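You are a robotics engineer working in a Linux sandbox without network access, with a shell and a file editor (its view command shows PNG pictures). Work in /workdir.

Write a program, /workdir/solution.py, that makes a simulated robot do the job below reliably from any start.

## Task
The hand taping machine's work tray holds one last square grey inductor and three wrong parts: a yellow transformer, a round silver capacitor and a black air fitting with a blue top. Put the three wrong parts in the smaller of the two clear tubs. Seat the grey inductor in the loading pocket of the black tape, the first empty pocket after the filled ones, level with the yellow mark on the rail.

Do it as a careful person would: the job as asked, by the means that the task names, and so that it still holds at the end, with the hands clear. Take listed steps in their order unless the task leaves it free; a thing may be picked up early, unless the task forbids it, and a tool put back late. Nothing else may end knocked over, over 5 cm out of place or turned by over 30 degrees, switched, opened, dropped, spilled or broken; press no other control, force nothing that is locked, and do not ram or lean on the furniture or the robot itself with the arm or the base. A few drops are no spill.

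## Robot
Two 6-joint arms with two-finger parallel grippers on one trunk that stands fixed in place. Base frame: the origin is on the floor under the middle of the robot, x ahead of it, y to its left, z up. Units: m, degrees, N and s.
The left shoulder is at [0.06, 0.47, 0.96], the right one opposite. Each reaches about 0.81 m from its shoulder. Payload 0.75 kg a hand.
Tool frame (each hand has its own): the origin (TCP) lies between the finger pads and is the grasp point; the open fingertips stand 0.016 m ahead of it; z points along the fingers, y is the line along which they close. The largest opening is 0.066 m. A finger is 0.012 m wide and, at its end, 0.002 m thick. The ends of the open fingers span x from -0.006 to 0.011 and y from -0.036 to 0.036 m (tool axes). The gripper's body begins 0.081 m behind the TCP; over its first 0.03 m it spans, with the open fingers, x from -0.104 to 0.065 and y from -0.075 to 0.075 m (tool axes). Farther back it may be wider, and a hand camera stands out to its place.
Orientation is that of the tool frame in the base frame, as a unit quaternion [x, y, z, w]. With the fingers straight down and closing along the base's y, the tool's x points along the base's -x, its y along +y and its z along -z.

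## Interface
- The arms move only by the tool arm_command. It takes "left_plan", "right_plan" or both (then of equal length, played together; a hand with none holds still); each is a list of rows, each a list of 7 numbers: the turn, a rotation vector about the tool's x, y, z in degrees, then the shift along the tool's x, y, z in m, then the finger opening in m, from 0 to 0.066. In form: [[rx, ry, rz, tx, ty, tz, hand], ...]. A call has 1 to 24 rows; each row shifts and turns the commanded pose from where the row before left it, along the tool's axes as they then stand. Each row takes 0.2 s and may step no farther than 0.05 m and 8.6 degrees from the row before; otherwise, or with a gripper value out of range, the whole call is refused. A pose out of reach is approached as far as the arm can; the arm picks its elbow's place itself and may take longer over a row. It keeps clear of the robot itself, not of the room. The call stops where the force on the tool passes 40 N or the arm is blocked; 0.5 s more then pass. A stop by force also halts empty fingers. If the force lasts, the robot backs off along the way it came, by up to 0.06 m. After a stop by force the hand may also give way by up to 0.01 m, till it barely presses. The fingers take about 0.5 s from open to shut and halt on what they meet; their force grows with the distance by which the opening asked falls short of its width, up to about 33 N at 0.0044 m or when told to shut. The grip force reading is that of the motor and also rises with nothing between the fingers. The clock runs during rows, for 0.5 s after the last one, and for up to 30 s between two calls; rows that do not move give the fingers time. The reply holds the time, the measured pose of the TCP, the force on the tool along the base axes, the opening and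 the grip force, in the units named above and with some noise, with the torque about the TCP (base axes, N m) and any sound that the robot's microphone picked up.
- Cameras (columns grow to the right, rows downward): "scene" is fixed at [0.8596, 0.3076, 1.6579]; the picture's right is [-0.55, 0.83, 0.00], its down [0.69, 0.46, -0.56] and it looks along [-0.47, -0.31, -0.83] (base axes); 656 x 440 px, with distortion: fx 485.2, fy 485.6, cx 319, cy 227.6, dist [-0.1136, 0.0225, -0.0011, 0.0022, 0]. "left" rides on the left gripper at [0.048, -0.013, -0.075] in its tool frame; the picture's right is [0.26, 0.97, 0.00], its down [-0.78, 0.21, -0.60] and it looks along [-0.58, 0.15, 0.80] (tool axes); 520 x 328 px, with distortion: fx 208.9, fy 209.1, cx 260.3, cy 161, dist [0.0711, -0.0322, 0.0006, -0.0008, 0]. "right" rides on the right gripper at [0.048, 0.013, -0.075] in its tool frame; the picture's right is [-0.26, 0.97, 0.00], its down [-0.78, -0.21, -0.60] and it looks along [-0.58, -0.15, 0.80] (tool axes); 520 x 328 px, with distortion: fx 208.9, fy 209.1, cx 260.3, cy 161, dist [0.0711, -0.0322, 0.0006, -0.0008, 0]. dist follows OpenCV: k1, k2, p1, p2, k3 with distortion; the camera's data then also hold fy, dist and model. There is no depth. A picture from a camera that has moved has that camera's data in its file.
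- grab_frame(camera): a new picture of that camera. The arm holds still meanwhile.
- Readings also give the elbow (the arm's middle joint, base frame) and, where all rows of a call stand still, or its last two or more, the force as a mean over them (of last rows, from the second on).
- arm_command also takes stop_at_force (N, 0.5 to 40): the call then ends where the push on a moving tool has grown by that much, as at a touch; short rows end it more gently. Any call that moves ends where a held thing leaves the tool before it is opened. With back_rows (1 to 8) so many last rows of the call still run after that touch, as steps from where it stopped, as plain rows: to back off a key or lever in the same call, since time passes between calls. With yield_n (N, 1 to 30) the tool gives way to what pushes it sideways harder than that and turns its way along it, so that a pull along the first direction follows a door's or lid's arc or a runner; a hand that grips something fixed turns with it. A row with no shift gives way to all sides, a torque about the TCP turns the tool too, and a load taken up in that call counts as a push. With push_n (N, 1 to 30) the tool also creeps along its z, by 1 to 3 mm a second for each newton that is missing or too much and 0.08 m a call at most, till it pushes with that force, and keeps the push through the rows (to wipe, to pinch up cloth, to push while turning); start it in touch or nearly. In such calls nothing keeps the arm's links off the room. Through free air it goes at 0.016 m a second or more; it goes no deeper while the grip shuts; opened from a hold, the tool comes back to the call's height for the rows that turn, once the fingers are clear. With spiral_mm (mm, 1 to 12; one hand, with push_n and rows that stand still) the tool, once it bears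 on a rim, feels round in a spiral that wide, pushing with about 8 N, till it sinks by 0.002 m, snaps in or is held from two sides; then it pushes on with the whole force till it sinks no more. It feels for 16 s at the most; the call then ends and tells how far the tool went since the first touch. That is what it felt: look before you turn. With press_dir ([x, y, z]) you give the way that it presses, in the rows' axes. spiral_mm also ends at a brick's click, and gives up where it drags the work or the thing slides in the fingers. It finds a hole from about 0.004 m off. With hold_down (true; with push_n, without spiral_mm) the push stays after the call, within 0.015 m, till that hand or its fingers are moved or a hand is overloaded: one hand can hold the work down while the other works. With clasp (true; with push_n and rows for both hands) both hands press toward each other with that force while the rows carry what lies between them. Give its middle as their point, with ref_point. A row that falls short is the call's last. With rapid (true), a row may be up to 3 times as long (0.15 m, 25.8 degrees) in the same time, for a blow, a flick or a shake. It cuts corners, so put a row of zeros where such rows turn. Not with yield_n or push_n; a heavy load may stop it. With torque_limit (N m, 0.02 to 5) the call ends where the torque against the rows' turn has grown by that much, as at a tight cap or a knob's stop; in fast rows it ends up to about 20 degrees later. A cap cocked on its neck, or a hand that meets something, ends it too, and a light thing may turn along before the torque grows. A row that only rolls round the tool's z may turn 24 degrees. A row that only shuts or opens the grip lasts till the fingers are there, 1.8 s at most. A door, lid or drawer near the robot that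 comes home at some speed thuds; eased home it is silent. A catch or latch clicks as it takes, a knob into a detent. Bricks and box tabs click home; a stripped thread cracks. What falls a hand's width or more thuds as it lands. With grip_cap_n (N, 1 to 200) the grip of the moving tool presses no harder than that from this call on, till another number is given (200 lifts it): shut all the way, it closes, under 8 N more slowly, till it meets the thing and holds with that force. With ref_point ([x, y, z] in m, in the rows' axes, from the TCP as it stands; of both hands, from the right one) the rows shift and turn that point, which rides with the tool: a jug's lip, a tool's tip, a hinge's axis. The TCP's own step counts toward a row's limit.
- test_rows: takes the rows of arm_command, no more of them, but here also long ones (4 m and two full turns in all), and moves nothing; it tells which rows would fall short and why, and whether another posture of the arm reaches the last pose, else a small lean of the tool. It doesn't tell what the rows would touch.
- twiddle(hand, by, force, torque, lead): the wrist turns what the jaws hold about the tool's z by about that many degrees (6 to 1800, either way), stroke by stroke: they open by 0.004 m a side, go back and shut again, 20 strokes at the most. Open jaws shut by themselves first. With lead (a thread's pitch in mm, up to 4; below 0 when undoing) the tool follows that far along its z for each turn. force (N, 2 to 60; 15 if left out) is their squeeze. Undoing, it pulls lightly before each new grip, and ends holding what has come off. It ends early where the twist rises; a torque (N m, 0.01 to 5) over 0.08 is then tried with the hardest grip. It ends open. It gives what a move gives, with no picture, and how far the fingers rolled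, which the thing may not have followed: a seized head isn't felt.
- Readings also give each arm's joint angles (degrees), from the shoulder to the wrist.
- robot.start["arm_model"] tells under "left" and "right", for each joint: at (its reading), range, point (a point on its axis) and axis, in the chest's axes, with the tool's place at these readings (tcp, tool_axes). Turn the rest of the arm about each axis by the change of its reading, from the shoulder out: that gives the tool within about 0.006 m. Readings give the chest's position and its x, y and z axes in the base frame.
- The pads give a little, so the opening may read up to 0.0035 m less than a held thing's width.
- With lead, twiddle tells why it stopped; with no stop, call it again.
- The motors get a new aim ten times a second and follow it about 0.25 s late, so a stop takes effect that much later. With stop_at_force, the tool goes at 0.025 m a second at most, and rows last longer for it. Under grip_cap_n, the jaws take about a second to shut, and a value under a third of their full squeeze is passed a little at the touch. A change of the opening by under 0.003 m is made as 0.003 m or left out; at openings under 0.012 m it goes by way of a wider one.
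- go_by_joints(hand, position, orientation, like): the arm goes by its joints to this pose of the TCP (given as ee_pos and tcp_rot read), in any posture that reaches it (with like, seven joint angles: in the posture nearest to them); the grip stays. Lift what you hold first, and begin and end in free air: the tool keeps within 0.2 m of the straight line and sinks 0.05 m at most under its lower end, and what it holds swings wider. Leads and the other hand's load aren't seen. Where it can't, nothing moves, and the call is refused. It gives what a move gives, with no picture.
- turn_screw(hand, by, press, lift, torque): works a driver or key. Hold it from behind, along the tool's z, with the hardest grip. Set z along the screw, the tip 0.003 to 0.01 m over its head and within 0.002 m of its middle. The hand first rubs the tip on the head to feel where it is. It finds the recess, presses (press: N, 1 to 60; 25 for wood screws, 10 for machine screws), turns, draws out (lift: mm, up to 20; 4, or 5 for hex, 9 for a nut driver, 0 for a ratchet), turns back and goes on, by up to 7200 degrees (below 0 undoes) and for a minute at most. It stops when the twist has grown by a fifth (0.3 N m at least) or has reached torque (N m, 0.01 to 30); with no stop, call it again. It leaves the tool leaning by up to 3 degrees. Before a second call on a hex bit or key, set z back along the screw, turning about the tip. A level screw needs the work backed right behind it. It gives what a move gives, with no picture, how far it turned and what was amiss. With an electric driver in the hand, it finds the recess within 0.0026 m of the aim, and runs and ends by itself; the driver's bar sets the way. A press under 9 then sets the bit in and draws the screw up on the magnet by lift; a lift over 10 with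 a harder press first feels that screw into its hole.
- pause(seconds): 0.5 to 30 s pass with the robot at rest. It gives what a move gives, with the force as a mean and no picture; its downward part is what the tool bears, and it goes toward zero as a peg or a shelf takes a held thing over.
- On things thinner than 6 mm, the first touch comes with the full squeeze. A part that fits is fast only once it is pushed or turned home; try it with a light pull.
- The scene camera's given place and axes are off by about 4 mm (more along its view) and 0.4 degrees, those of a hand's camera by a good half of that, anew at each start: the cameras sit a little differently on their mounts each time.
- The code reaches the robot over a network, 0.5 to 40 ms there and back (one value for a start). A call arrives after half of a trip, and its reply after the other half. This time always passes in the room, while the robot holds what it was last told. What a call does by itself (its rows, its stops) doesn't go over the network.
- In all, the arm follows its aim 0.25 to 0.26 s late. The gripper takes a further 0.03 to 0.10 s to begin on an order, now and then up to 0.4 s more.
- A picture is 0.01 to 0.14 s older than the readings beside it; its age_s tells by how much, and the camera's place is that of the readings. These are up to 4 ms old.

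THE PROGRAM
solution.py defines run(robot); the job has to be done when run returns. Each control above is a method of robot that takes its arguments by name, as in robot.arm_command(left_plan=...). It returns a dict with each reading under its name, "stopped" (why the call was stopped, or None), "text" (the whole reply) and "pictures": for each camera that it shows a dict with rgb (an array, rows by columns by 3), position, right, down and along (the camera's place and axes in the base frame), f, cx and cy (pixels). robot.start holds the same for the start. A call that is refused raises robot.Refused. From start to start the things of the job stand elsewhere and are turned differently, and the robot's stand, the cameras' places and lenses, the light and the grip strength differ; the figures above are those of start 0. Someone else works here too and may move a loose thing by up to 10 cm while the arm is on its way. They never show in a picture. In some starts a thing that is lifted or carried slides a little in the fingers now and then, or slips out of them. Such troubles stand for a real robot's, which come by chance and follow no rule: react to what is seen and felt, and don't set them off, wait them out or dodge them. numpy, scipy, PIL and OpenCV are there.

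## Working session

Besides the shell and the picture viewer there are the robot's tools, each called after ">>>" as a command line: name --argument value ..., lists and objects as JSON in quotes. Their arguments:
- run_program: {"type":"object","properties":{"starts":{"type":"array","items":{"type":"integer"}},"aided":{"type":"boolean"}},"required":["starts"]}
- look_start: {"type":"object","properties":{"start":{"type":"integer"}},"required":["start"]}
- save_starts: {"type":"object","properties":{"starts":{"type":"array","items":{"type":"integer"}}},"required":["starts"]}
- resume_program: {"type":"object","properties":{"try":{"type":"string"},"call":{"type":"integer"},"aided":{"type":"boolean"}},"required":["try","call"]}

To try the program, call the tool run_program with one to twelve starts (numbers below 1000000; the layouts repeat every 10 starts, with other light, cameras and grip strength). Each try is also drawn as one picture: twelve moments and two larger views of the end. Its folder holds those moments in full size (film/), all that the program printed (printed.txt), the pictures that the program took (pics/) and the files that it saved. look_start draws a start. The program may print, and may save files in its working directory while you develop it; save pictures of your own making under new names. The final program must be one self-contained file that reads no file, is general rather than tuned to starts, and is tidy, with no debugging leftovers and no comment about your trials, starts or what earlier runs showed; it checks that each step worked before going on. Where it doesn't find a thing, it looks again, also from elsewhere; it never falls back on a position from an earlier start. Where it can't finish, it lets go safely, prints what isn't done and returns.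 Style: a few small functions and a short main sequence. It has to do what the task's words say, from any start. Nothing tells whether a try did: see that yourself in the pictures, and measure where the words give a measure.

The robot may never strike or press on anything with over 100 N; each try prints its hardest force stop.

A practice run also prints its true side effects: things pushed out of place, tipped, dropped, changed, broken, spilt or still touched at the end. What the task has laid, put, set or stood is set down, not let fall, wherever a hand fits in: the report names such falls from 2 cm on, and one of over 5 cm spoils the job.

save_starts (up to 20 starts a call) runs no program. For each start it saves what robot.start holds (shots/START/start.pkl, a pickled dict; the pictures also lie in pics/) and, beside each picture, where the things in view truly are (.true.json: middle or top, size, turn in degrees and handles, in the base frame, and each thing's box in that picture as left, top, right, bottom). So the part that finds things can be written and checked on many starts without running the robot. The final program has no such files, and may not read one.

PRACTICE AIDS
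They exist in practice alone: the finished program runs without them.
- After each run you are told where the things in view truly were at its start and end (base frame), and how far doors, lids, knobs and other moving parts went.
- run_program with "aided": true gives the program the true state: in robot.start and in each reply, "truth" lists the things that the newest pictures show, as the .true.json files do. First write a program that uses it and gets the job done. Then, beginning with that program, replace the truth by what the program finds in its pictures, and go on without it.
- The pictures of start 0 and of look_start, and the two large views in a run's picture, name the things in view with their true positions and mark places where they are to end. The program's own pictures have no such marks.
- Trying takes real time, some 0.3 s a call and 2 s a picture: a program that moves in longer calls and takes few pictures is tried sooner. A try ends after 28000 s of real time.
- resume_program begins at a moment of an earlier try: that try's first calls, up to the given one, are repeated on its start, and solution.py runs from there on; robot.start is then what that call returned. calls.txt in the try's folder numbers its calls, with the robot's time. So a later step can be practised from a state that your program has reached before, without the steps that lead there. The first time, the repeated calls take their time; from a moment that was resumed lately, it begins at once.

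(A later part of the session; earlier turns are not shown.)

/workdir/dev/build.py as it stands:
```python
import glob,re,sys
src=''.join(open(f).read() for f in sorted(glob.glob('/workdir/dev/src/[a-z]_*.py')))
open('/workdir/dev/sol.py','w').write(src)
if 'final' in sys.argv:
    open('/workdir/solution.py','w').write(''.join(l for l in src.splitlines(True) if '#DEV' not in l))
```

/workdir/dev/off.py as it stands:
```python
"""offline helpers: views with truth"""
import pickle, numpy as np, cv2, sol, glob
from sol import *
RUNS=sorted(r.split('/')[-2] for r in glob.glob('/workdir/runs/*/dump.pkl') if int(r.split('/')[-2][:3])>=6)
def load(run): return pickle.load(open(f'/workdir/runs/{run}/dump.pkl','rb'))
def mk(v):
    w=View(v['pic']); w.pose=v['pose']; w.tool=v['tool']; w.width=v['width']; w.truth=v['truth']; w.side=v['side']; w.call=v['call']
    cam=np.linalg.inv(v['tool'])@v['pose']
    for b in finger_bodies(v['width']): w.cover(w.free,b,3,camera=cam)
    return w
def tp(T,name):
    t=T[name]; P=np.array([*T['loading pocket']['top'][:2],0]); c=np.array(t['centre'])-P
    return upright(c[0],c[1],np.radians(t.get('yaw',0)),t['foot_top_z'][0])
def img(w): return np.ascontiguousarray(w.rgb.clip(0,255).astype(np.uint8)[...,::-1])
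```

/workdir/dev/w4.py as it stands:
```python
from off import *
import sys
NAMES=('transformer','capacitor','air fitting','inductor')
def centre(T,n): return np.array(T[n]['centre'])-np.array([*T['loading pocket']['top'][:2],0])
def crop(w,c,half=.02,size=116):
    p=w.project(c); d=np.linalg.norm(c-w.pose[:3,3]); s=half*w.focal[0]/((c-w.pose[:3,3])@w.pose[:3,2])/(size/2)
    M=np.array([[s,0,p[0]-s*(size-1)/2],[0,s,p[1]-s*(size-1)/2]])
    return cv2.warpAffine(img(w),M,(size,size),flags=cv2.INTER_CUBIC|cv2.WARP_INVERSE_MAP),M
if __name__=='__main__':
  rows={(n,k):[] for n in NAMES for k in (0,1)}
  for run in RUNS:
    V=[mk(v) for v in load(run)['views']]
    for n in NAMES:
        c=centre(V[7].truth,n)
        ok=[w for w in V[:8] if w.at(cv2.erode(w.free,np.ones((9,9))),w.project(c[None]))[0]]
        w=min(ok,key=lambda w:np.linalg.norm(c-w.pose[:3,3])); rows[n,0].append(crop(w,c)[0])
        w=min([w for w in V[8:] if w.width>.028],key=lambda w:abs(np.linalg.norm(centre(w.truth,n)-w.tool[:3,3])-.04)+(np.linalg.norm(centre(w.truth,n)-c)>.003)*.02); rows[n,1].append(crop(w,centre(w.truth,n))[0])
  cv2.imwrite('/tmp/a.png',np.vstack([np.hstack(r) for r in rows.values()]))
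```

```bash
cd /workdir; cat dev/src/e_job.py; cat dev/hooks.py; cat dev/show.sh; cat dev/x3.py dev/x7.py
```

```text
# ---------------------------------------------------------------- the job

def describe(arm, T): return "h%.0f t%.0f l%.0f r%.3f" % (*(Rotation.from_matrix(T[:3, :3] @ np.diag([-1, 1, -1])).as_euler("ZYX", degrees=True) * (1, -1, 1)), arm.posture(T[:3, 3], T[:3, 2])[0])  #DEV
def find_machine(robot):
    """The machine's pose in the base frame, and the robot's latest readings."""
    readings = shot = robot.start
    for _ in range(3):
        machine = locate_machine(View(shot["pictures"]["scene"]))
        if machine is not None:
            return machine, readings
        up_and_back = [[0, 0, 0, 0.01, 0, -0.02, OPEN]] * 2
        readings = robot.arm_command(left_plan=up_and_back, right_plan=up_and_back)
        shot = robot.grab_frame(camera="scene")
    raise Mishap("the machine was not found")


class Cell:
    """The two arms, and what is known of the things on the tray."""
    LOOKOUTS = {"left": [(-0.03, 0.11, 1.0, 0, 0), (-0.02, -0.06, 1.03, -20, 12), (0.05, 0.08, 1.0, -10, 10),
                         (0.04, 0.12, 1.03, -10, 22), (0.08, 0.0, 1.02, -25, 32)],
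                "right": [(-0.03, -0.12, 1.0, 20, 0), (0.0, -0.24, 1.03, 5, 14), (0.05, -0.22, 1.0, 10, 10),
                          (0.06, -0.14, 1.02, 30, 30), (0.10, -0.26, 1.02, 10, 30)]}

    def __init__(self, robot):
        self.parts = make_parts()
        self.tubs = self.small_tub, self.large_tub = make_tubs()
        machine, readings = find_machine(robot)
        self.arms = [Arm(robot, side, machine, readings) for side in self.LOOKOUTS]

    def blocks(self, but=None):
        tubs = [wall for tub in self.tubs if tub.pose is not None for wall in tub.blocks()]
        parts = [part.block() for part in self.parts if part is not but and part.pose is not None]
        return MACHINE_BLOCKS + tubs + parts

    def floor(self, points):
        """The points, lowered onto the tray or onto the bottom of the tub that they are in."""
        points = np.c_[points[:, :2], np.full(len(points), TRAY_Z)]
        for tub in self.tubs:
            points[tub.contains(points), 2] += 0.004
        return points

    def travel(self, arm, goal, held=None):
        """Takes an arm to a pose in free air, after the other one has made way."""
        for other in self.arms:
            if other is not arm:
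                self.park(other)
        self.go(arm, goal, held)

    def go(self, arm, goal, held=None):
        points = arm.outline(max(arm.width, arm.opening))
        if held:
            points = np.vstack([points, carry(held.in_hand, held.corners())])
        for waypoint in route(arm, goal, points, self.blocks(held)):
            if not np.allclose(waypoint, arm.tool, atol=0.004):
                arm.move(waypoint, step=0.015 if held else 0.025)

    def park(self, arm):
        x, y = arm.shoulder[:2] + (0.21, -0.12 if arm.side == "left" else 0.12)
        rest = pose((x, y, 1.05), pointing(0.0, 0.0))
        if np.linalg.norm(arm.tool[:3, 3] - rest[:3, 3]) > 0.05:
            self.go(arm, rest)

    def withdraw(self, arm):
        """Lifts an empty hand above the tubs, and opens it wide."""
        arm.move(arm.within_reach(raised(arm.tool, self.small_tub.top + 0.035)), step=0.01)
        arm.opening = OPEN

    def photograph(self, arm, poses, held=None):
        shots = []
        for T in poses:
            self.travel(arm, T, held)
            shots.append(arm.photograph())
        return shots

    def look(self, arm):
        return arm.register(*arm.photograph())

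    def inspect(self, arm, target, tilt, distance, held=None):
        """Views of one place from three sides."""
        poses = [viewpoint(arm, target, turn_away, tilt, distance) for turn_away in (-35, 0, 35)]
        return [arm.register(*shot) for shot in self.photograph(arm, poses, held)]

    def survey(self):
        """Looks the tray over for the tubs and the parts; again, from other places, while any is missing."""
        views = []
        for shift in ((0, 0, 0), (0.03, -0.05, -0.03), (0.05, 0.05, -0.02)):
            for arm in self.arms:
                arm.opening = OPEN
                shots = self.photograph(arm, [pose(np.add(lookout[:3], shift), pointing(*np.radians(lookout[3:])))
                                              for lookout in self.LOOKOUTS[arm.side]])
                if not arm.calibrated:
                    arm.calibrate(shots)
                views += [arm.register(*shot) for shot in shots if arm.calibrated]
            for tub in self.tubs if all(arm.calibrated for arm in self.arms) else ():
                tub.find(views)
            tubs_found = all(tub.pose is not None for tub in self.tubs)
            if tubs_found and self.find_parts(views, [part for part in self.parts if not self.in_tub(part)]):
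                return
        if not tubs_found:
            raise Mishap("the tubs were not found")

    def find_parts(self, views, wanted, tub=None):
        """Finds parts on the tray or in one tub, the clear cases first; True if all were found."""
        views = [view.copy() for view in views]
        for part in wanted:
            part.pose = None
        for least in (CLEAR, FAINT):
            tried = []
            while missing := [part for part in wanted if part.pose is None]:
                for part in self.parts:
                    part.hide(views)
                spots = self.floor(spots_of_note(views))
                spots = [spot for spot in (spots[tub.contains(spots)] if tub else spots)[:9]
                         if all(np.linalg.norm(spot - old) > 0.005 for old in tried)]
                if not spots:
                    break
                tried.append(spots[0])
                best = max((part.roughly(views, spots[0]) for part in missing), key=lambda sighting: sighting.gain)
                best.part.adopt(views, best, least)
        return not missing

    def track(self, part, view):
        """Finds a part again near where it was; False if it is no longer there."""
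        for other in self.parts:
            if other is not part:
                other.hide([view])
        attitudes = [(part.rest, yaw) for yaw in yaw_of(part.pose) + np.radians(span(45, 15))]
        return part.adopt([view], part.fit([view], part.pose[:3, 3], attitudes, 0.01, 0.001))

    def tub_goal(self):
        spots = grid(span(0.056, 0.007), span(0.035, 0.007), (0.003, 0.009, 0.014, 0.019, 0.028))
        return Goal(carry(self.small_tub.pose, spots + (0, 0, 0.004)), (spots[:, 2] / 0.004) ** 2,
                    leans=(-20, -10, 0, 10, 20))

    def pocket_goal(self):
        return Goal((0, 0, POCKET_Z + 0.004), yaw=0.0)

    def relay_goal(self, part, taker):
        """Free spots within reach of both arms, each with what it costs the taker to go on from it."""
        blocks = self.blocks(part)
        spots = self.floor(grid(np.arange(TRAY_NEAR + 0.02, TRAY_FAR, 0.015),
                                np.arange(TRAY_RIGHT + 0.03, TRAY_LEFT, 0.015)))
        spots = spots[np.argsort(sum(np.linalg.norm(spots - arm.shoulder, axis=1) ** 4 for arm in self.arms))]
        spots = spots[clearance(spots[:, None], blocks) > 0.025][:50]
        onward = [best_hold(taker, part, Goal(spot), blocks, PLAY)[0] for spot in spots]
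        near_edge = ((TRAY_NEAR + 0.06 - spots[:, 0]).clip(0) / 0.02) ** 2
        return Goal(spots + (0, 0, 0.002), onward + near_edge)

    def placing(self, arm, part, goal, tilts=(0, np.inf), heading=None):
        """The best way to set a part down; taken at a heading, it is turned no more than it has to be."""
        blocks = self.blocks(part)
        room = clearance(goal.spots[:, None], blocks) - 0.013
        crowded = np.where(room > 0, ((0.008 - room).clip(0) / 0.004) ** 2, np.inf)
        goal = copy.copy(goal)
        goal.cost = goal.cost + crowded
        if goal.yaw is not None and heading is not None:
            goal.yaw, goal.period = heading - wrapped(yaw_of(part.pose) - goal.yaw, goal.period), 2 * np.pi
        return best_hold(arm, part, goal, blocks, 0.008, tilts)

    def grasping(self, arm, part, least_tilt=0.0):
        here = Goal(part.pose[:3, 3], yaw=yaw_of(part.pose) if part.square else None)
        return best_hold(arm, part, here, self.blocks(part), PLAY, (least_tilt, np.inf))

    def choose(self, part, goal):
        """The arm for a part, its grasp, and the relay goal if the other arm has to go on with it."""
        direct = {arm: self.placing(arm, part, goal)[0] for arm in self.arms}
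        taker = min(direct, key=direct.get)
        relayed = direct[taker] + 30
        costs = {arm: self.grasping(arm, part)[0] + min(direct[arm], relayed) for arm in self.arms}
        arm = min(costs, key=costs.get)
        if costs[arm] == np.inf:
            raise Mishap("no hand can reach it")
        relay = self.relay_goal(part, taker) if direct[arm] > relayed else None
        place = self.placing(arm, part, relay or goal)[1]
        if place is None:
            raise Mishap("the hands have no free spot in common")
        return arm, self.grasping(arm, part, tilt_of(place))[1], relay

    def pick(self, arm, part, grasp):
        """Takes up a part; False, with the hand withdrawn, if it turns out not to stand as expected."""
        note("pick", arm.side, part.name, describe(arm, grasp))  #DEV
        planned = part.pose
        arm.opening = part.size[:2].max() + PLAY
        self.travel(arm, lifted(grasp, 0.045))
        for height, tolerance in ((0.018, 0.008), (0.0, 0.003)):
            if not (self.track(part, self.look(arm)) and part.stands_near(planned)):
                self.withdraw(arm)
                return False
            target = pose(part.pose[:3, 3] - planned[:3, 3]) @ grasp
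            arrived = arm.settle(lifted(target, height), tolerance)
        if not arrived:
            raise Mishap("the fingers rest on something")
        part.taken_at = arm.tool
        arm.grip(0.0)
        if part.square:
            part.pose = part.pose @ upright(0, 0, wrapped(heading_of(arm.tool) - yaw_of(part.pose), np.pi / 2))
        part.in_hand = np.linalg.inv(arm.tool) @ part.pose
        part.in_hand[1, 3] = 0
        note("  gripped", round(arm.width * 1e3, 1))  #DEV
        arm.move(arm.within_reach(lifted(arm.tool, 0.03)), step=0.008)
        return True

    def aim(self, arm, part, goal):
        """The pose of the tool that sets the held part down at a goal."""
        tilt = tilt_of(arm.tool)
        _, place, spot = self.placing(arm, part, goal, (tilt, tilt), heading_of(arm.tool))
        if place is None:
            raise Mishap("there is no room to set it down")
        corners = carry(place @ part.in_hand, part.corners())
        note("put", arm.side, part.name, spot, "cost", float(_), describe(arm, place))  #DEV
        return pose(spot - (*corners.mean(0)[:2], corners[:, 2].min())) @ place

    def lower(self, arm, part, place, tolerance):
        """Carries the held part down to a pose of the tool; False if it is held up on the way."""
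        self.travel(arm, lifted(place, 0.035), part)
        self.look(arm)
        arm.move(lifted(place, 0.012))
        return arm.settle(place, tolerance)

    def release(self, arm, part):
        held = arm.tool @ part.in_hand
        part.pose = upright(*held[:2, 3], yaw_of(held), self.floor(held[None, :3, 3])[0, 2])
        arm.grip(arm.width + 0.009)
        self.withdraw(arm)

    def put_on_tray(self, arm, part, place):
        self.lower(arm, part, place, 0.005)
        self.release(arm, part)

    def put_in_tub(self, arm, part):
        """Sets the held part down in the small tub, and looks for all that should be in there."""
        tub, place = self.small_tub, self.aim(arm, part, self.tub_goal())
        self.travel(arm, raised(place, tub.top + 0.05), part)
        if not tub.shows_in(self.look(arm)):
            tub.find(self.inspect(arm, tub.pose[:3, 3], 18, 0.26, part))
            place = self.aim(arm, part, self.tub_goal())
        self.lower(arm, part, place, 0.008)
        self.release(arm, part)
        expected, views = [*filter(self.in_tub, self.parts)], self.inspect(arm, tub.pose[:3, 3], 18, 0.26)
        tub.find(views)
        self.find_parts(views, expected, tub)

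    def put_in_pocket(self, arm, part):
        """Seats the held part, feeling round for the pocket if it catches on the rim, and looks how it sits."""
        place = self.aim(arm, part, self.pocket_goal())
        shifts = 0.004 * np.array([(0, 0, 0), (0, 0, 0), (0, 1, 0), (0, -1, 0), (1, 0, 0), (-1, 0, 0)])
        if not any(self.lower(arm, part, pose(shift) @ place, 0.003) for shift in shifts):
            raise Mishap("it does not go into the pocket")
        self.release(arm, part)
        part.pose = seated_pose(self.inspect(arm, np.array([0, 0, TAPE_Z]), 25, 0.17))

    def in_tub(self, part):
        return part.pose is not None and self.small_tub.contains(part.pose[None, :3, 3])[0]

    def in_pocket(self, part):
        return part.pose is not None and part.pose[2, 3] == POCKET_Z

    def recover(self, arm, part):
        """After a mishap: a part still held goes back to where it was, and the hand is lifted clear."""
        with contextlib.suppress(Mishap):
            if arm.holding:
                self.put_on_tray(arm, part, lifted(part.taken_at, 0.002))
        part.pose = None
        self.withdraw(arm)

    def deliver(self, part, goal, put, arrived):
        """Brings a part to its goal, trying again until it is seen to be there."""
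        for attempts_left in range(8, -1, -1):
            if part.pose is None:
                self.survey()
            if arrived(part):
                return
            if part.pose is None or not attempts_left:
                raise Mishap("it was not found" if part.pose is None else "too many attempts failed")
            arm, grasp, relay = self.choose(part, goal())
            try:
                if not self.pick(arm, part, grasp):
                    continue
                if relay:
                    self.put_on_tray(arm, part, self.aim(arm, part, relay))
                else:
                    put(arm, part)
            except Mishap as mishap:
                note("MISHAP", str(mishap))  #DEV
                print(f"Trying the {part.name} again: {mishap}.")
                self.recover(arm, part)


def attempt(step, *arguments):
    """Runs a step of the job, and says so if it has to be given up."""
    try:
        step(*arguments)
    except Mishap as mishap:
        print(f"A step was given up: {mishap}.")


def run(robot):
    try:
        cell = Cell(robot)
        cell.survey()
    except Mishap as mishap:
        print(f"Not done: no part was moved, as {mishap}.")
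        return
    *wrong_parts, inductor = cell.parts
    for part in wrong_parts * 2:
        attempt(cell.deliver, part, cell.tub_goal, cell.put_in_tub, cell.in_tub)
    attempt(cell.deliver, inductor, cell.pocket_goal, cell.put_in_pocket, cell.in_pocket)
    for arm in cell.arms:
        attempt(cell.park, arm)
    for part in itertools.filterfalse(cell.in_tub, wrong_parts):
        print(f"Not done: the {part.name} was not seen in the small tub.")
    if not cell.in_pocket(inductor):
        print("Not done: the inductor was not seen seated in the loading pocket.")
"""dev-only: logging and truth overrides"""
import pickle, numpy as np, sol
from sol import *
class Proxy:
    def __init__(s,robot):
        s._r=robot; s.start=robot.start; s.Refused=robot.Refused; s.log=[]; s.truth={}; s.see(robot.start)
    def see(s,r):
        s.fresh={t['name'].replace('far hand taper ',''):t for t in r.get('truth',[])}; s.truth.update(s.fresh)
    def __getattr__(s,n):
        def f(**k):
            r=getattr(s._r,n)(**k); s.see(r); s.log.append((n,k,r)); return r
        return f
def tpose(R,name):
    t=R.truth[name]; P=np.array([*R.truth['loading pocket']['top'][:2],0]); c=np.array(t['centre'])-P
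    return upright(c[0],c[1],np.radians(t.get('yaw',0)),t['foot_top_z'][0])
def install(robot,aided):
    R=Proxy(robot); views=R.views=[]
    reg=Arm.register
    def register(arm,view,camera):
        v=reg(arm,view,camera)
        views.append(dict(side=arm.side,pic=view.pic,pose=v.pose,tool=v.pose@np.linalg.inv(arm.in_hand(arm.error)),width=view.width,error=arm.error.copy(),truth=view.truth,call=view.call,opening=view.opening)); return v
    Arm.register=register
    ph=Arm.photograph
    def photograph(arm):
        v,c=ph(arm); v.pic=R.log[-1][2]['pictures'][arm.side]; v.truth=dict(R.truth); v.call=len(R.log); v.width=arm.width; v.opening=arm.opening; return v,c
    Arm.photograph=photograph
    def TRUTH(thing,T):
        n={'small tub':'reject tub','large tub':'inductor feed tub'}.get(thing.name,thing.name)
        if n not in R.truth: return ''
        U=tpose(R,n); return 'err(%.1f,%.1f,%.0f%s)'%(*(T-U)[:2,3]*1e3,np.degrees(wrapped(yaw_of(T)-yaw_of(U),np.pi/2)),' LYING' if R.truth[n].get('tilt',0)>20 else '')
    sol.TRUTH=TRUTH
    return R
def main(robot,aided=False):
    R=install(robot,aided)
    try: sol.run(R)
    finally:
        pickle.dump(dict(start=R.start,log=R.log,views=R.views),open('dump.pkl','wb'))
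#!/bin/bash
for r in "$@"; do echo "== $r"; cut -c1-170 /workdir/runs/$r/notes.txt | tr '\n' '~' | sed 's/~  / /g; s/settle //g; s/, /,/g' | tr '~' '\n'; done
from off import *
import sys,re
for run in (sys.argv[1:] or RUNS):
    D=load(run)
    for i,(n,k,r) in enumerate(D['log'],1):
        for l in r['text'].split('\n'):
            if not re.match(r'(time|left_|right_|chest|stops so far|stopped in|left joints|right joints|picture|Picture)',l) and n!='grab_frame': print(run,i,n,l[:170])
from w4 import *
np.set_printoptions(precision=1,suppress=True,linewidth=200)
for run in sys.argv[1:]:
    D=load(run); last=None
    for v in D['views']:
        now={n:centre(v['truth'],n)[:2]*1e3 for n in ('reject tub','inductor feed tub')}
        if last and any(abs(now[n]-last[n]).max()>1.1 for n in now): print(run,'calls',lc,v['call'],v['side'],[now[n]-last[n] for n in now],'tool before',lt*1e3,'after',v['tool'][:3,3]*1e3)
        last=now; lc=v['call']; lt=v['tool'][:3,3]
```

```bash
cd /workdir; python3 dev/build.py; python3 -c "
import sys; sys.path.insert(0,'dev'); import sol; print('ok')"; cat solution.py
```

```text
ok
import sys; sys.path.insert(0,'/workdir/dev')
import hooks
def run(robot): hooks.main(robot)
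```

>>> run_program --starts '[30,31,33,34,38]' --aided true

```text
start 30: the program ran to its end; ended at 433 s after 249 calls; force stops 0; side effects: none; picture: runs/014_start30/film.png
truly, at the start (base frame, m): transformer middle [0.495, -0.035, 0.803], turned 8.0 degrees; far hand taper reject tub middle [0.616, -0.064, 0.826], turned -106.0 degrees; capacitor middle [0.462, -0.103, 0.804], turned -44.0 degrees; air fitting middle [0.59, 0.289, 0.807], turned -19.0 degrees; inductor middle [0.542, 0.101, 0.807], turned -84.0 degrees; far hand taper loading pocket top [0.39, 0.16, 0.802], turned -90.0 degrees; far hand taper feed button middle [0.308, -0.01, 0.778], slid to -0.0 (shut 0.0, open 0.004); inductor feed tub middle [0.514, 0.16, 0.818], turned -86.0 degrees
truly, at the end (base frame, m): transformer middle [0.63, -0.075, 0.807], turned 61.0 degrees; far hand taper reject tub middle [0.617, -0.064, 0.826], turned -106.0 degrees; capacitor middle [0.657, -0.027, 0.808], turned 36.0 degrees; air fitting middle [0.613, -0.034, 0.811], turned -43.0 degrees; inductor middle [0.39, 0.161, 0.809], turned -94.0 degrees; far hand taper loading pocket top [0.39, 0.16, 0.802], turned -90.0 degrees; far hand taper feed button middle [0.308, -0.01, 0.778], slid to -0.0 (shut 0.0, open 0.004); narrow carrier tape reel middle [0.459, -0.58, 0.828], turned 90.0 degrees; far hand taper supply spindle middle [0.467, -0.58, 0.83], turned to -0.1 degrees (shut 0.0, open 360.0); inductor feed tub middle [0.514, 0.16, 0.818], turned -86.0 degrees
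truly, parts that move: far hand taper feed button slides from 0 (shut) to 4 (open) mm: -0 at the start, -0 to -0 on the way, -0 at the end; far hand taper supply spindle turns from 0 (shut) to 360 (open) degrees: -0.1 at the start, -0.1 to -0.1 on the way, -0.1 at the end; far hand taper sealing head slides from 0 (shut) to 11 (open) mm: -0 at the start, -0 to -0 on the way, -0 at the end; far hand taper heat dial turns from 0 (shut) to 210 (open) degrees: 140 at the start, 140 to 140 on the way, 140 at the end; far hand taper power switch turns from -25 (shut) to 25 (open) degrees: 25 at the start, 25 to 25 on the way, 25 at the end
Trying the capacitor again: the fingers are empty.

start 31: the program ran to its end; ended at 255 s after 145 calls; force stops 0; side effects: none; picture: runs/014_start31/film.png
truly, at the start (base frame, m): transformer middle [0.501, 0.029, 0.803], turned 107.0 degrees; far hand taper reject tub middle [0.62, -0.007, 0.826], turned -177.0 degrees; capacitor middle [0.473, -0.1, 0.804], turned 108.0 degrees; air fitting middle [0.582, 0.326, 0.807], turned -136.0 degrees; inductor middle [0.579, 0.122, 0.807], turned -84.0 degrees; far hand taper loading pocket top [0.39, 0.16, 0.802], turned -90.0 degrees; far hand taper feed button middle [0.308, -0.01, 0.778], slid to -0.0 (shut 0.0, open 0.004); inductor feed tub middle [0.55, 0.18, 0.818], turned -86.0 degrees
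truly, at the end (base frame, m): transformer middle [0.611, 0.024, 0.809], turned -168.0 degrees; far hand taper reject tub middle [0.62, -0.007, 0.826], turned -177.0 degrees; capacitor middle [0.611, 0.003, 0.808], turned 158.0 degrees; air fitting middle [0.602, -0.026, 0.811], turned -148.0 degrees; inductor middle [0.39, 0.159, 0.809], turned -90.0 degrees; far hand taper loading pocket top [0.39, 0.16, 0.802], turned -90.0 degrees; narrow carrier tape reel middle [0.459, -0.58, 0.828], turned 90.0 degrees; far hand taper sealing head middle [0.39, 0.66, 0.834], slid to -0.0 (shut 0.0, open 0.011); inductor feed tub middle [0.55, 0.18, 0.818], turned -86.0 degrees; far hand taper feed button middle [0.308, -0.01, 0.778], slid to -0.0 (shut 0.0, open 0.004)
truly, parts that move: far hand taper feed button slides from 0 (shut) to 4 (open) mm: -0 at the start, -0 to -0 on the way, -0 at the end; far hand taper supply spindle turns from 0 (shut) to 360 (open) degrees: -0.1 at the start, -0.1 to -0.1 on the way, -0.1 at the end; far hand taper sealing head slides from 0 (shut) to 11 (open) mm: -0 at the start, -0 to -0 on the way, -0 at the end; far hand taper heat dial turns from 0 (shut) to 210 (open) degrees: 140 at the start, 140 to 140 on the way, 140 at the end; far hand taper power switch turns from -25 (shut) to 25 (open) degrees: 25 at the start, 25 to 25 on the way, 25 at the end; far hand taper emergency stop button slides from 0 (shut) to 12 (open) mm: 0 at the start, 0 to 0 on the way, 0 at the end

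start 33: the program ran to its end; ended at 294 s after 170 calls; force stops 1, the hardest at 40 N; side effects: none; picture: runs/014_start33/film.png
truly, at the start (base frame, m): transformer middle [0.48, -0.081, 0.803], turned 47.0 degrees; far hand taper reject tub middle [0.635, -0.024, 0.826], turned -93.0 degrees; capacitor middle [0.522, -0.061, 0.804], turned -128.0 degrees; air fitting middle [0.47, 0.342, 0.807], turned 99.0 degrees; inductor middle [0.579, 0.143, 0.807], turned -84.0 degrees; far hand taper loading pocket top [0.39, 0.16, 0.802], turned -90.0 degrees; far hand taper feed button middle [0.308, -0.01, 0.778], slid to -0.0 (shut 0.0, open 0.004); inductor feed tub middle [0.55, 0.201, 0.818], turned -86.0 degrees
truly, at the end (base frame, m): transformer middle [0.642, -0.026, 0.807], turned 18.0 degrees; far hand taper reject tub middle [0.635, -0.024, 0.826], turned -93.0 degrees; air fitting middle [0.614, -0.052, 0.811], turned 0.0 degrees; inductor middle [0.388, 0.158, 0.809], turned -89.0 degrees; far hand taper loading pocket top [0.39, 0.16, 0.802], turned -90.0 degrees; narrow carrier tape reel middle [0.459, -0.58, 0.828], turned 90.0 degrees; inductor feed tub middle [0.55, 0.201, 0.818], turned -86.0 degrees; far hand taper sealing head middle [0.39, 0.66, 0.834], slid to -0.0 (shut 0.0, open 0.011); far hand taper feed button middle [0.308, -0.01, 0.778], slid to -0.0 (shut 0.0, open 0.004)
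truly, parts that move: far hand taper feed button slides from 0 (shut) to 4 (open) mm: -0 at the start, -0 to -0 on the way, -0 at the end; far hand taper supply spindle turns from 0 (shut) to 360 (open) degrees: -0.1 at the start, -0.1 to -0.1 on the way, -0.1 at the end; far hand taper sealing head slides from 0 (shut) to 11 (open) mm: -0 at the start, -0 to -0 on the way, -0 at the end; far hand taper heat dial turns from 0 (shut) to 210 (open) degrees: 140 at the start, 140 to 140 on the way, 140 at the end; far hand taper power switch turns from -25 (shut) to 25 (open) degrees: 25 at the start, 25 to 25 on the way, 25 at the end; far hand taper emergency stop button slides from 0 (shut) to 12 (open) mm: 0 at the start, 0 to 0 on the way, 0 at the end

start 34: the program ran to its end; ended at 354 s after 208 calls; force stops 0; side effects: none; picture: runs/014_start34/film.png
truly, at the start (base frame, m): transformer middle [0.468, -0.037, 0.803], turned 87.0 degrees; far hand taper reject tub middle [0.61, -0.084, 0.826], turned 165.0 degrees; capacitor middle [0.468, -0.098, 0.804], turned 102.0 degrees; air fitting middle [0.582, 0.303, 0.807], turned -89.0 degrees; inductor middle [0.542, 0.052, 0.807], turned -84.0 degrees; far hand taper loading pocket top [0.39, 0.11, 0.802], turned -90.0 degrees; far hand taper feed button middle [0.308, -0.06, 0.778], slid to -0.0 (shut 0.0, open 0.004); inductor feed tub middle [0.513, 0.11, 0.818], turned -86.0 degrees
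truly, at the end (base frame, m): transformer middle [0.591, -0.066, 0.807], turned 82.0 degrees; far hand taper reject tub middle [0.61, -0.084, 0.826], turned 165.0 degrees; capacitor middle [0.628, -0.072, 0.808], turned -38.0 degrees; air fitting middle [0.652, -0.075, 0.811], turned -172.0 degrees; inductor middle [0.389, 0.105, 0.809], turned -89.0 degrees; far hand taper loading pocket top [0.39, 0.11, 0.802], turned -90.0 degrees; far hand taper sealing head middle [0.39, 0.61, 0.834], slid to -0.0 (shut 0.0, open 0.011); far hand taper feed button middle [0.308, -0.06, 0.778], slid to -0.0 (shut 0.0, open 0.004); narrow carrier tape reel middle [0.459, -0.63, 0.828], turned 90.0 degrees; inductor feed tub middle [0.513, 0.11, 0.818], turned -86.0 degrees; far hand taper heat dial middle [0.579, 0.6, 0.885], turned to 140.0 degrees (shut 0.0, open 210.0)
truly, parts that move: far hand taper feed button slides from 0 (shut) to 4 (open) mm: -0 at the start, -0 to -0 on the way, -0 at the end; far hand taper supply spindle turns from 0 (shut) to 360 (open) degrees: -0.1 at the start, -0.1 to -0.1 on the way, -0.1 at the end; far hand taper sealing head slides from 0 (shut) to 11 (open) mm: -0 at the start, -0 to -0 on the way, -0 at the end; far hand taper power switch turns from -25 (shut) to 25 (open) degrees: 25 at the start, 25 to 25 on the way, 25 at the end; far hand taper heat dial turns from 0 (shut) to 210 (open) degrees: 140 at the start, 140 to 140 on the way, 140 at the end; far hand taper emergency stop button slides from 0 (shut) to 12 (open) mm: 0 at the start, 0 to 0 on the way, 0 at the end

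start 38: the program ran to its end; ended at 433 s after 250 calls; force stops 0; side effects: none; picture: runs/014_start38/film.png
truly, at the start (base frame, m): transformer middle [0.537, -0.078, 0.803], turned 70.0 degrees; far hand taper reject tub middle [0.671, -0.14, 0.826], turned 84.0 degrees; capacitor middle [0.58, -0.183, 0.804], turned -55.0 degrees; air fitting middle [0.618, 0.224, 0.807], turned 21.0 degrees; inductor middle [0.629, 0.035, 0.807], turned -84.0 degrees; far hand taper loading pocket top [0.44, 0.06, 0.802], turned -90.0 degrees; far hand taper feed button middle [0.358, -0.11, 0.778], slid to -0.0 (shut 0.0, open 0.004); inductor feed tub middle [0.6, 0.093, 0.818], turned -86.0 degrees
truly, at the end (base frame, m): transformer middle [0.692, -0.156, 0.807], turned 1.0 degrees; far hand taper reject tub middle [0.671, -0.14, 0.826], turned 84.0 degrees; capacitor middle [0.695, -0.12, 0.808], turned 116.0 degrees; air fitting middle [0.662, -0.156, 0.811], turned 5.0 degrees; inductor middle [0.439, 0.056, 0.809], turned -88.0 degrees; far hand taper loading pocket top [0.44, 0.06, 0.802], turned -90.0 degrees; far hand taper feed button middle [0.358, -0.11, 0.778], slid to -0.0 (shut 0.0, open 0.004)
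truly, parts that move: far hand taper feed button slides from 0 (shut) to 4 (open) mm: -0 at the start, -0 to -0 on the way, -0 at the end; far hand taper sealing head slides from 0 (shut) to 11 (open) mm: -0 at the start, -0 to -0 on the way, -0 at the end; far hand taper heat dial turns from 0 (shut) to 210 (open) degrees: 140 at the start, 140 to 140 on the way, 140 at the end
Trying the capacitor again: the fingers are empty.
```

```bash
cd /workdir/dev; ./show.sh 014_start30 014_start38; python3 x3.py 014_start30 014_start31 014_start33 014_start34 014_start38; python3 x7.py 014_start30 014_start31 014_start33 014_start34 014_start38
```

```text
== 014_start30
left cal [1.1,0.8,-0.5,-3.6,0.6,1.8] [-6.8,-80.9,4.0,-2.6,2.7,1.3] 934 774
right cal [0.1,1.2,-1.3,-1.9,0.3,-1.0] [-15.5,-75.1,2.7,3.5,-0.1,-3.8] 571 470 small tub 43.2 25.3 err(0.0,0.0,-1) large tub 36.4 25.3 err(2.0,0.0,-0) see tra r0 s0.95 [0.105,-0.195] 9 err(0.0,-0.5,1) see air r0 s0.86 [0.203,0.131] 28 err(2.5,2.0,-43) see ind r0 s1.05 [0.153,-0.058] 4 err(1.0,0.5,-2) see cap r0 s1.05 [0.073,-0.263] 45 err(1.0,-0.5,-1)
pick right transformer h9 t30 l0 r0.539 see tra r0 s0.81 [0.105,-0.194] 9 err(0.0,0.5,1) [3.1,-1.1,-1.8] see tra r0 s0.95 [0.106,-0.194] 9 err(1.0,0.5,1) [-1.1,-0.4,0.5] gripped 16.7
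put right transformer [0.237,-0.235,0.809] cost 19.064 h68 t30 l-10 r0.592 shows 7.7 [0.0,-0.2,-2.4] small tub 25.2 27.5 err(0.0,-1.0,0) see tra r0 s0.96 [0.24,-0.236] 62 err(0.0,-1.0,1)
pick right capacitor h0 t36 l0 r0.463 see cap r0 s0.94 [0.073,-0.262] 45 err(1.0,0.5,-1) [0.8,0.5,0.2] see cap r0 s0.96 [0.074,-0.262] 45 err(2.0,0.5,-1) [0.4,0.1,-0.1] gripped 18.3
STOPPED stopped in row 3 (right hand): the held thing left the tool; the commanded pose is now the [0.07,-0.263,0.835] 0.0
MISHAP the fingers are empty small tub 39.0 42.2 err(0.0,-1.0,-0) large tub 38.2 41.9 err(2.0,1.0,-0) see air r0 s0.92 [0.203,0.13] 21 err(2.5,0.5,40) see ind r0 s1.01 [0.153,-0.058] 7 err(1.0,1.0,1) see cap r1 s1.12 [0.149,-0.223] -64 err(-1.0,0.0,2 LYING)
pick right capacitor h4 t36 l0 r0.538 see cap r1 s0.94 [0.149,-0.222] -66 err(-1.0,0.5,0 LYING) [1.1,0.1,1.0] see cap r1 s0.88 [0.149,-0.223] -59 err(-1.0,0.0,7 LYING) [-0.1,0.1,0.3] gripped 15.2
put right capacitor [0.254,-0.203,0.809] cost 20.113 h60 t40 l-10 r0.593 shows 5.4 [-0.9,2.5,-0.8] small tub 25.4 26.8 err(0.0,-1.0,0) see tra r0 s0.96 [0.241,-0.235] 60 err(0.5,-0.5,-1) see cap r1 s1.07 [0.265,-0.188] -57 err(-2.0,-1.0,-3 LYING)
pick left air fitting h-75 t23 l-0 r0.523 see air r0 s0.82 [0.202,0.129] -34 err(1.5,0.0,-15) [-0.8,-0.5,0.4] see air r0 s0.78 [0.202,0.129] -76 err(2.0,0.0,33) [-1.9,0.9,0.5] gripped 13.6
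put left air fitting [0.11,-0.162,0.798] cost 1.115 h-52 t23 l0 r0.565 [-0.1,-1.8,1.8]
pick right air fitting h45 t26 l0 r0.553 see air r0 s0.79 [0.109,-0.163] -87 err(1.3,2.0,-1) [3.3,0.6,4.2] see air r0 s0.85 [0.109,-0.164] -126 err(1.3,1.5,-40) [-1.3,0.6,-0.3] gripped 13.3
put right air fitting [0.225,-0.202,0.809] cost 21.487 h-7 t26 l20 r0.592 shows 9.0 [-0.6,0.1,-2.2] small tub 25.6 27.5 err(0.0,0.0,0) see tra r0 s0.97 [0.241,-0.235] 60 err(0.5,-0.5,-1) see air r0 s0.91 [0.224,-0.194] 54 err(1.0,0.0,7) see cap r1 s1.11 [0.265,-0.188] -57 err(-2.0,-1.0,-3 LYING)
pick left inductor h-75 t33 l-0 r0.522 see ind r0 s0.83 [0.151,-0.048] 7 err(6.0,-21.0,0)
pick left inductor h-0 t13 l0 r0.564 see ind r0 s0.05 [0.163,-0.034] -18 err(29.5,-56.0,-27) small tub 38.1 40.4 err(0.0,-1.0,-0) large tub 36.6 40.1 err(2.0,1.0,-1) see ind r0 s0.93 [0.134,0.023] 7 err(0.5,0.5,-2)
pick left inductor h-83 t-0 l0 r0.548 see ind r0 s0.77 [0.134,0.024] 7 err(0.5,1.5,-2) [-0.8,-1.3,1.4] see ind r0 s0.84 [0.134,0.024] 9 err(1.0,2.0,0) [-0.4,0.8,1.0] gripped 16.7
put left inductor [0.0,0.0,0.806] cost 2.423 h-90 t-0 l0 r0.457 [-1.3,1.1,-0.4] seated 0.89 [-0.0,0.001,0.817] -4
== 014_start38
left cal [0.8,0.0,0.1,-1.6,-0.1,6.6] [-3.5,-3.7,2.7,-3.9,0.2,4.0] 915 843
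right cal [-1.1,-0.3,0.1,2.2,-2.3,1.1] [-15.4,-0.7,-0.0,-0.1,1.0,-1.7] 644 520 small tub 45.6 25.3 err(0.0,0.0,-1) large tub 45.8 25.3 err(1.0,0.0,-0) see tra r0 s0.85 [0.098,-0.138] 71 err(0.5,0.0,1) see air r0 s0.78 [0.18,0.166] 23 err(2.0,1.5,2) see ind r0 s0.87 [0.19,-0.025] 2 err(1.0,-0.5,-4) see cap r0 s0.94 [0.141,-0.243] 30 err(0.5,-0.5,-5)
pick right transformer h71 t36 l0 r0.524 see tra r0 s-0.01 [0.084,-0.152] 98 err(-24.5,37.0,24) small tub 42.7 46.9 err(0.0,0.0,-0) large tub 44.8 49.2 err(1.0,0.0,0) see tra r0 s0.80 [0.109,-0.188] 73 err(0.5,1.0,-1) see air r0 s0.79 [0.181,0.165] 4 err(2.5,0.5,-17) see ind r0 s0.88 [0.19,-0.025] 6 err(1.0,0.0,0) see cap r0 s0.88 [0.141,-0.243] 32 err(0.5,-0.5,-3)
pick right transformer h73 t33 l-0 r0.520 see tra r0 s0.90 [0.108,-0.188] 73 err(-0.5,1.0,-1) [-1.3,-0.6,-0.7] see tra r0 s0.88 [0.108,-0.188] 73 err(-0.5,1.0,-1) [0.8,-0.1,1.9] gripped 16.8
put right transformer [0.25,-0.216,0.809] cost 17.011 h-7 t36 l10 r0.592 shows 6.4 [0.4,-2.7,0.9] small tub 27.9 30.3 err(1.0,0.0,0) see tra r0 s0.88 [0.252,-0.216] 2 err(0.0,0.0,1)
pick right capacitor h-15 t43 l0 r0.508 see cap r0 s1.09 [0.14,-0.244] 32 err(-0.5,-1.0,-3) [2.0,-1.9,3.8] see cap r0 s1.09 [0.14,-0.244] 32 err(-0.5,-1.0,-3) [-0.6,0.4,-1.7]
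MISHAP the fingers are empty small tub 43.1 47.1 err(1.0,0.0,-1) large tub 44.9 49.2 err(1.0,0.0,0) see air r0 s0.79 [0.181,0.165] 24 err(2.5,0.5,3) see ind r0 s0.89 [0.19,-0.025] 6 err(1.0,0.0,0) see cap r0 s0.99 [0.162,-0.269] 79 err(1.5,-0.5,1)
pick right capacitor h23 t40 l0 r0.476 see cap r0 s1.05 [0.161,-0.269] 75 err(1.0,0.0,-3) [-0.5,1.4,0.4] see cap r0 s1.08 [0.161,-0.269] 80 err(1.0,0.0,2) [1.0,-1.4,1.4] gripped 16.8
put right capacitor [0.254,-0.182,0.814] cost 25.722 h0 t43 l10 r0.592 shows 6.5 [-0.5,-0.2,1.1] small tub 27.6 28.9 err(1.0,0.0,0) see tra r0 s0.88 [0.253,-0.216] 2 err(1.0,0.0,1) see cap r1 s0.86 [0.254,-0.181] -55 err(-1.0,-1.5,9 LYING)
pick left air fitting h-22 t40 l0 r0.479 see air r0 s0.83 [0.18,0.163] 2 err(1.5,-1.0,-19) [0.7,-0.4,0.8] see air r0 s0.78 [0.182,0.163] 9 err(3.5,-1.0,-12) [0.2,-0.8,-0.7] gripped 13.4
put left air fitting [0.095,-0.117,0.798] cost 6.041 h-37 t40 l-0 r0.579 [0.9,-0.9,0.8]
pick right air fitting h45 t30 l-0 r0.536 see air r0 s0.81 [0.093,-0.116] -44 err(0.5,0.6,40) [0.5,-1.2,5.3] see air r0 s0.85 [0.094,-0.116] -86 err(1.5,0.6,-2) [0.3,-0.1,0.3] gripped 13.4
put right air fitting [0.222,-0.213,0.814] cost 22.298 h0 t30 l10 r0.585 shows 8.8 [-1.1,0.8,-0.8] small tub 28.2 30.1 err(1.0,0.0,0) see tra r0 s0.80 [0.253,-0.216] 2 err(0.5,0.0,1) see air r0 s0.83 [0.223,-0.215] 4 err(1.0,0.5,-1) see cap r1 s0.71 [0.255,-0.179] -152 err(-0.5,1.0,2 LYING)
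pick left inductor h-69 t46 l0 r0.593 see ind r0 s0.73 [0.189,-0.023] 8 err(-0.5,2.0,2) [0.4,0.1,0.5] see ind r0 s0.68 [0.188,-0.021] 11 err(-1.0,3.5,5) [-0.3,-1.8,-2.5] [-0.5,0.7,-3.1] [1.2,-0.3,4.3] gripped 16.8
put left inductor [0.0,0.0,0.806] cost 16.072 h-89 t36 l0 r0.475 [0.9,1.2,-0.4] seated 0.76 [-0.001,-0.004,0.816] 4
```

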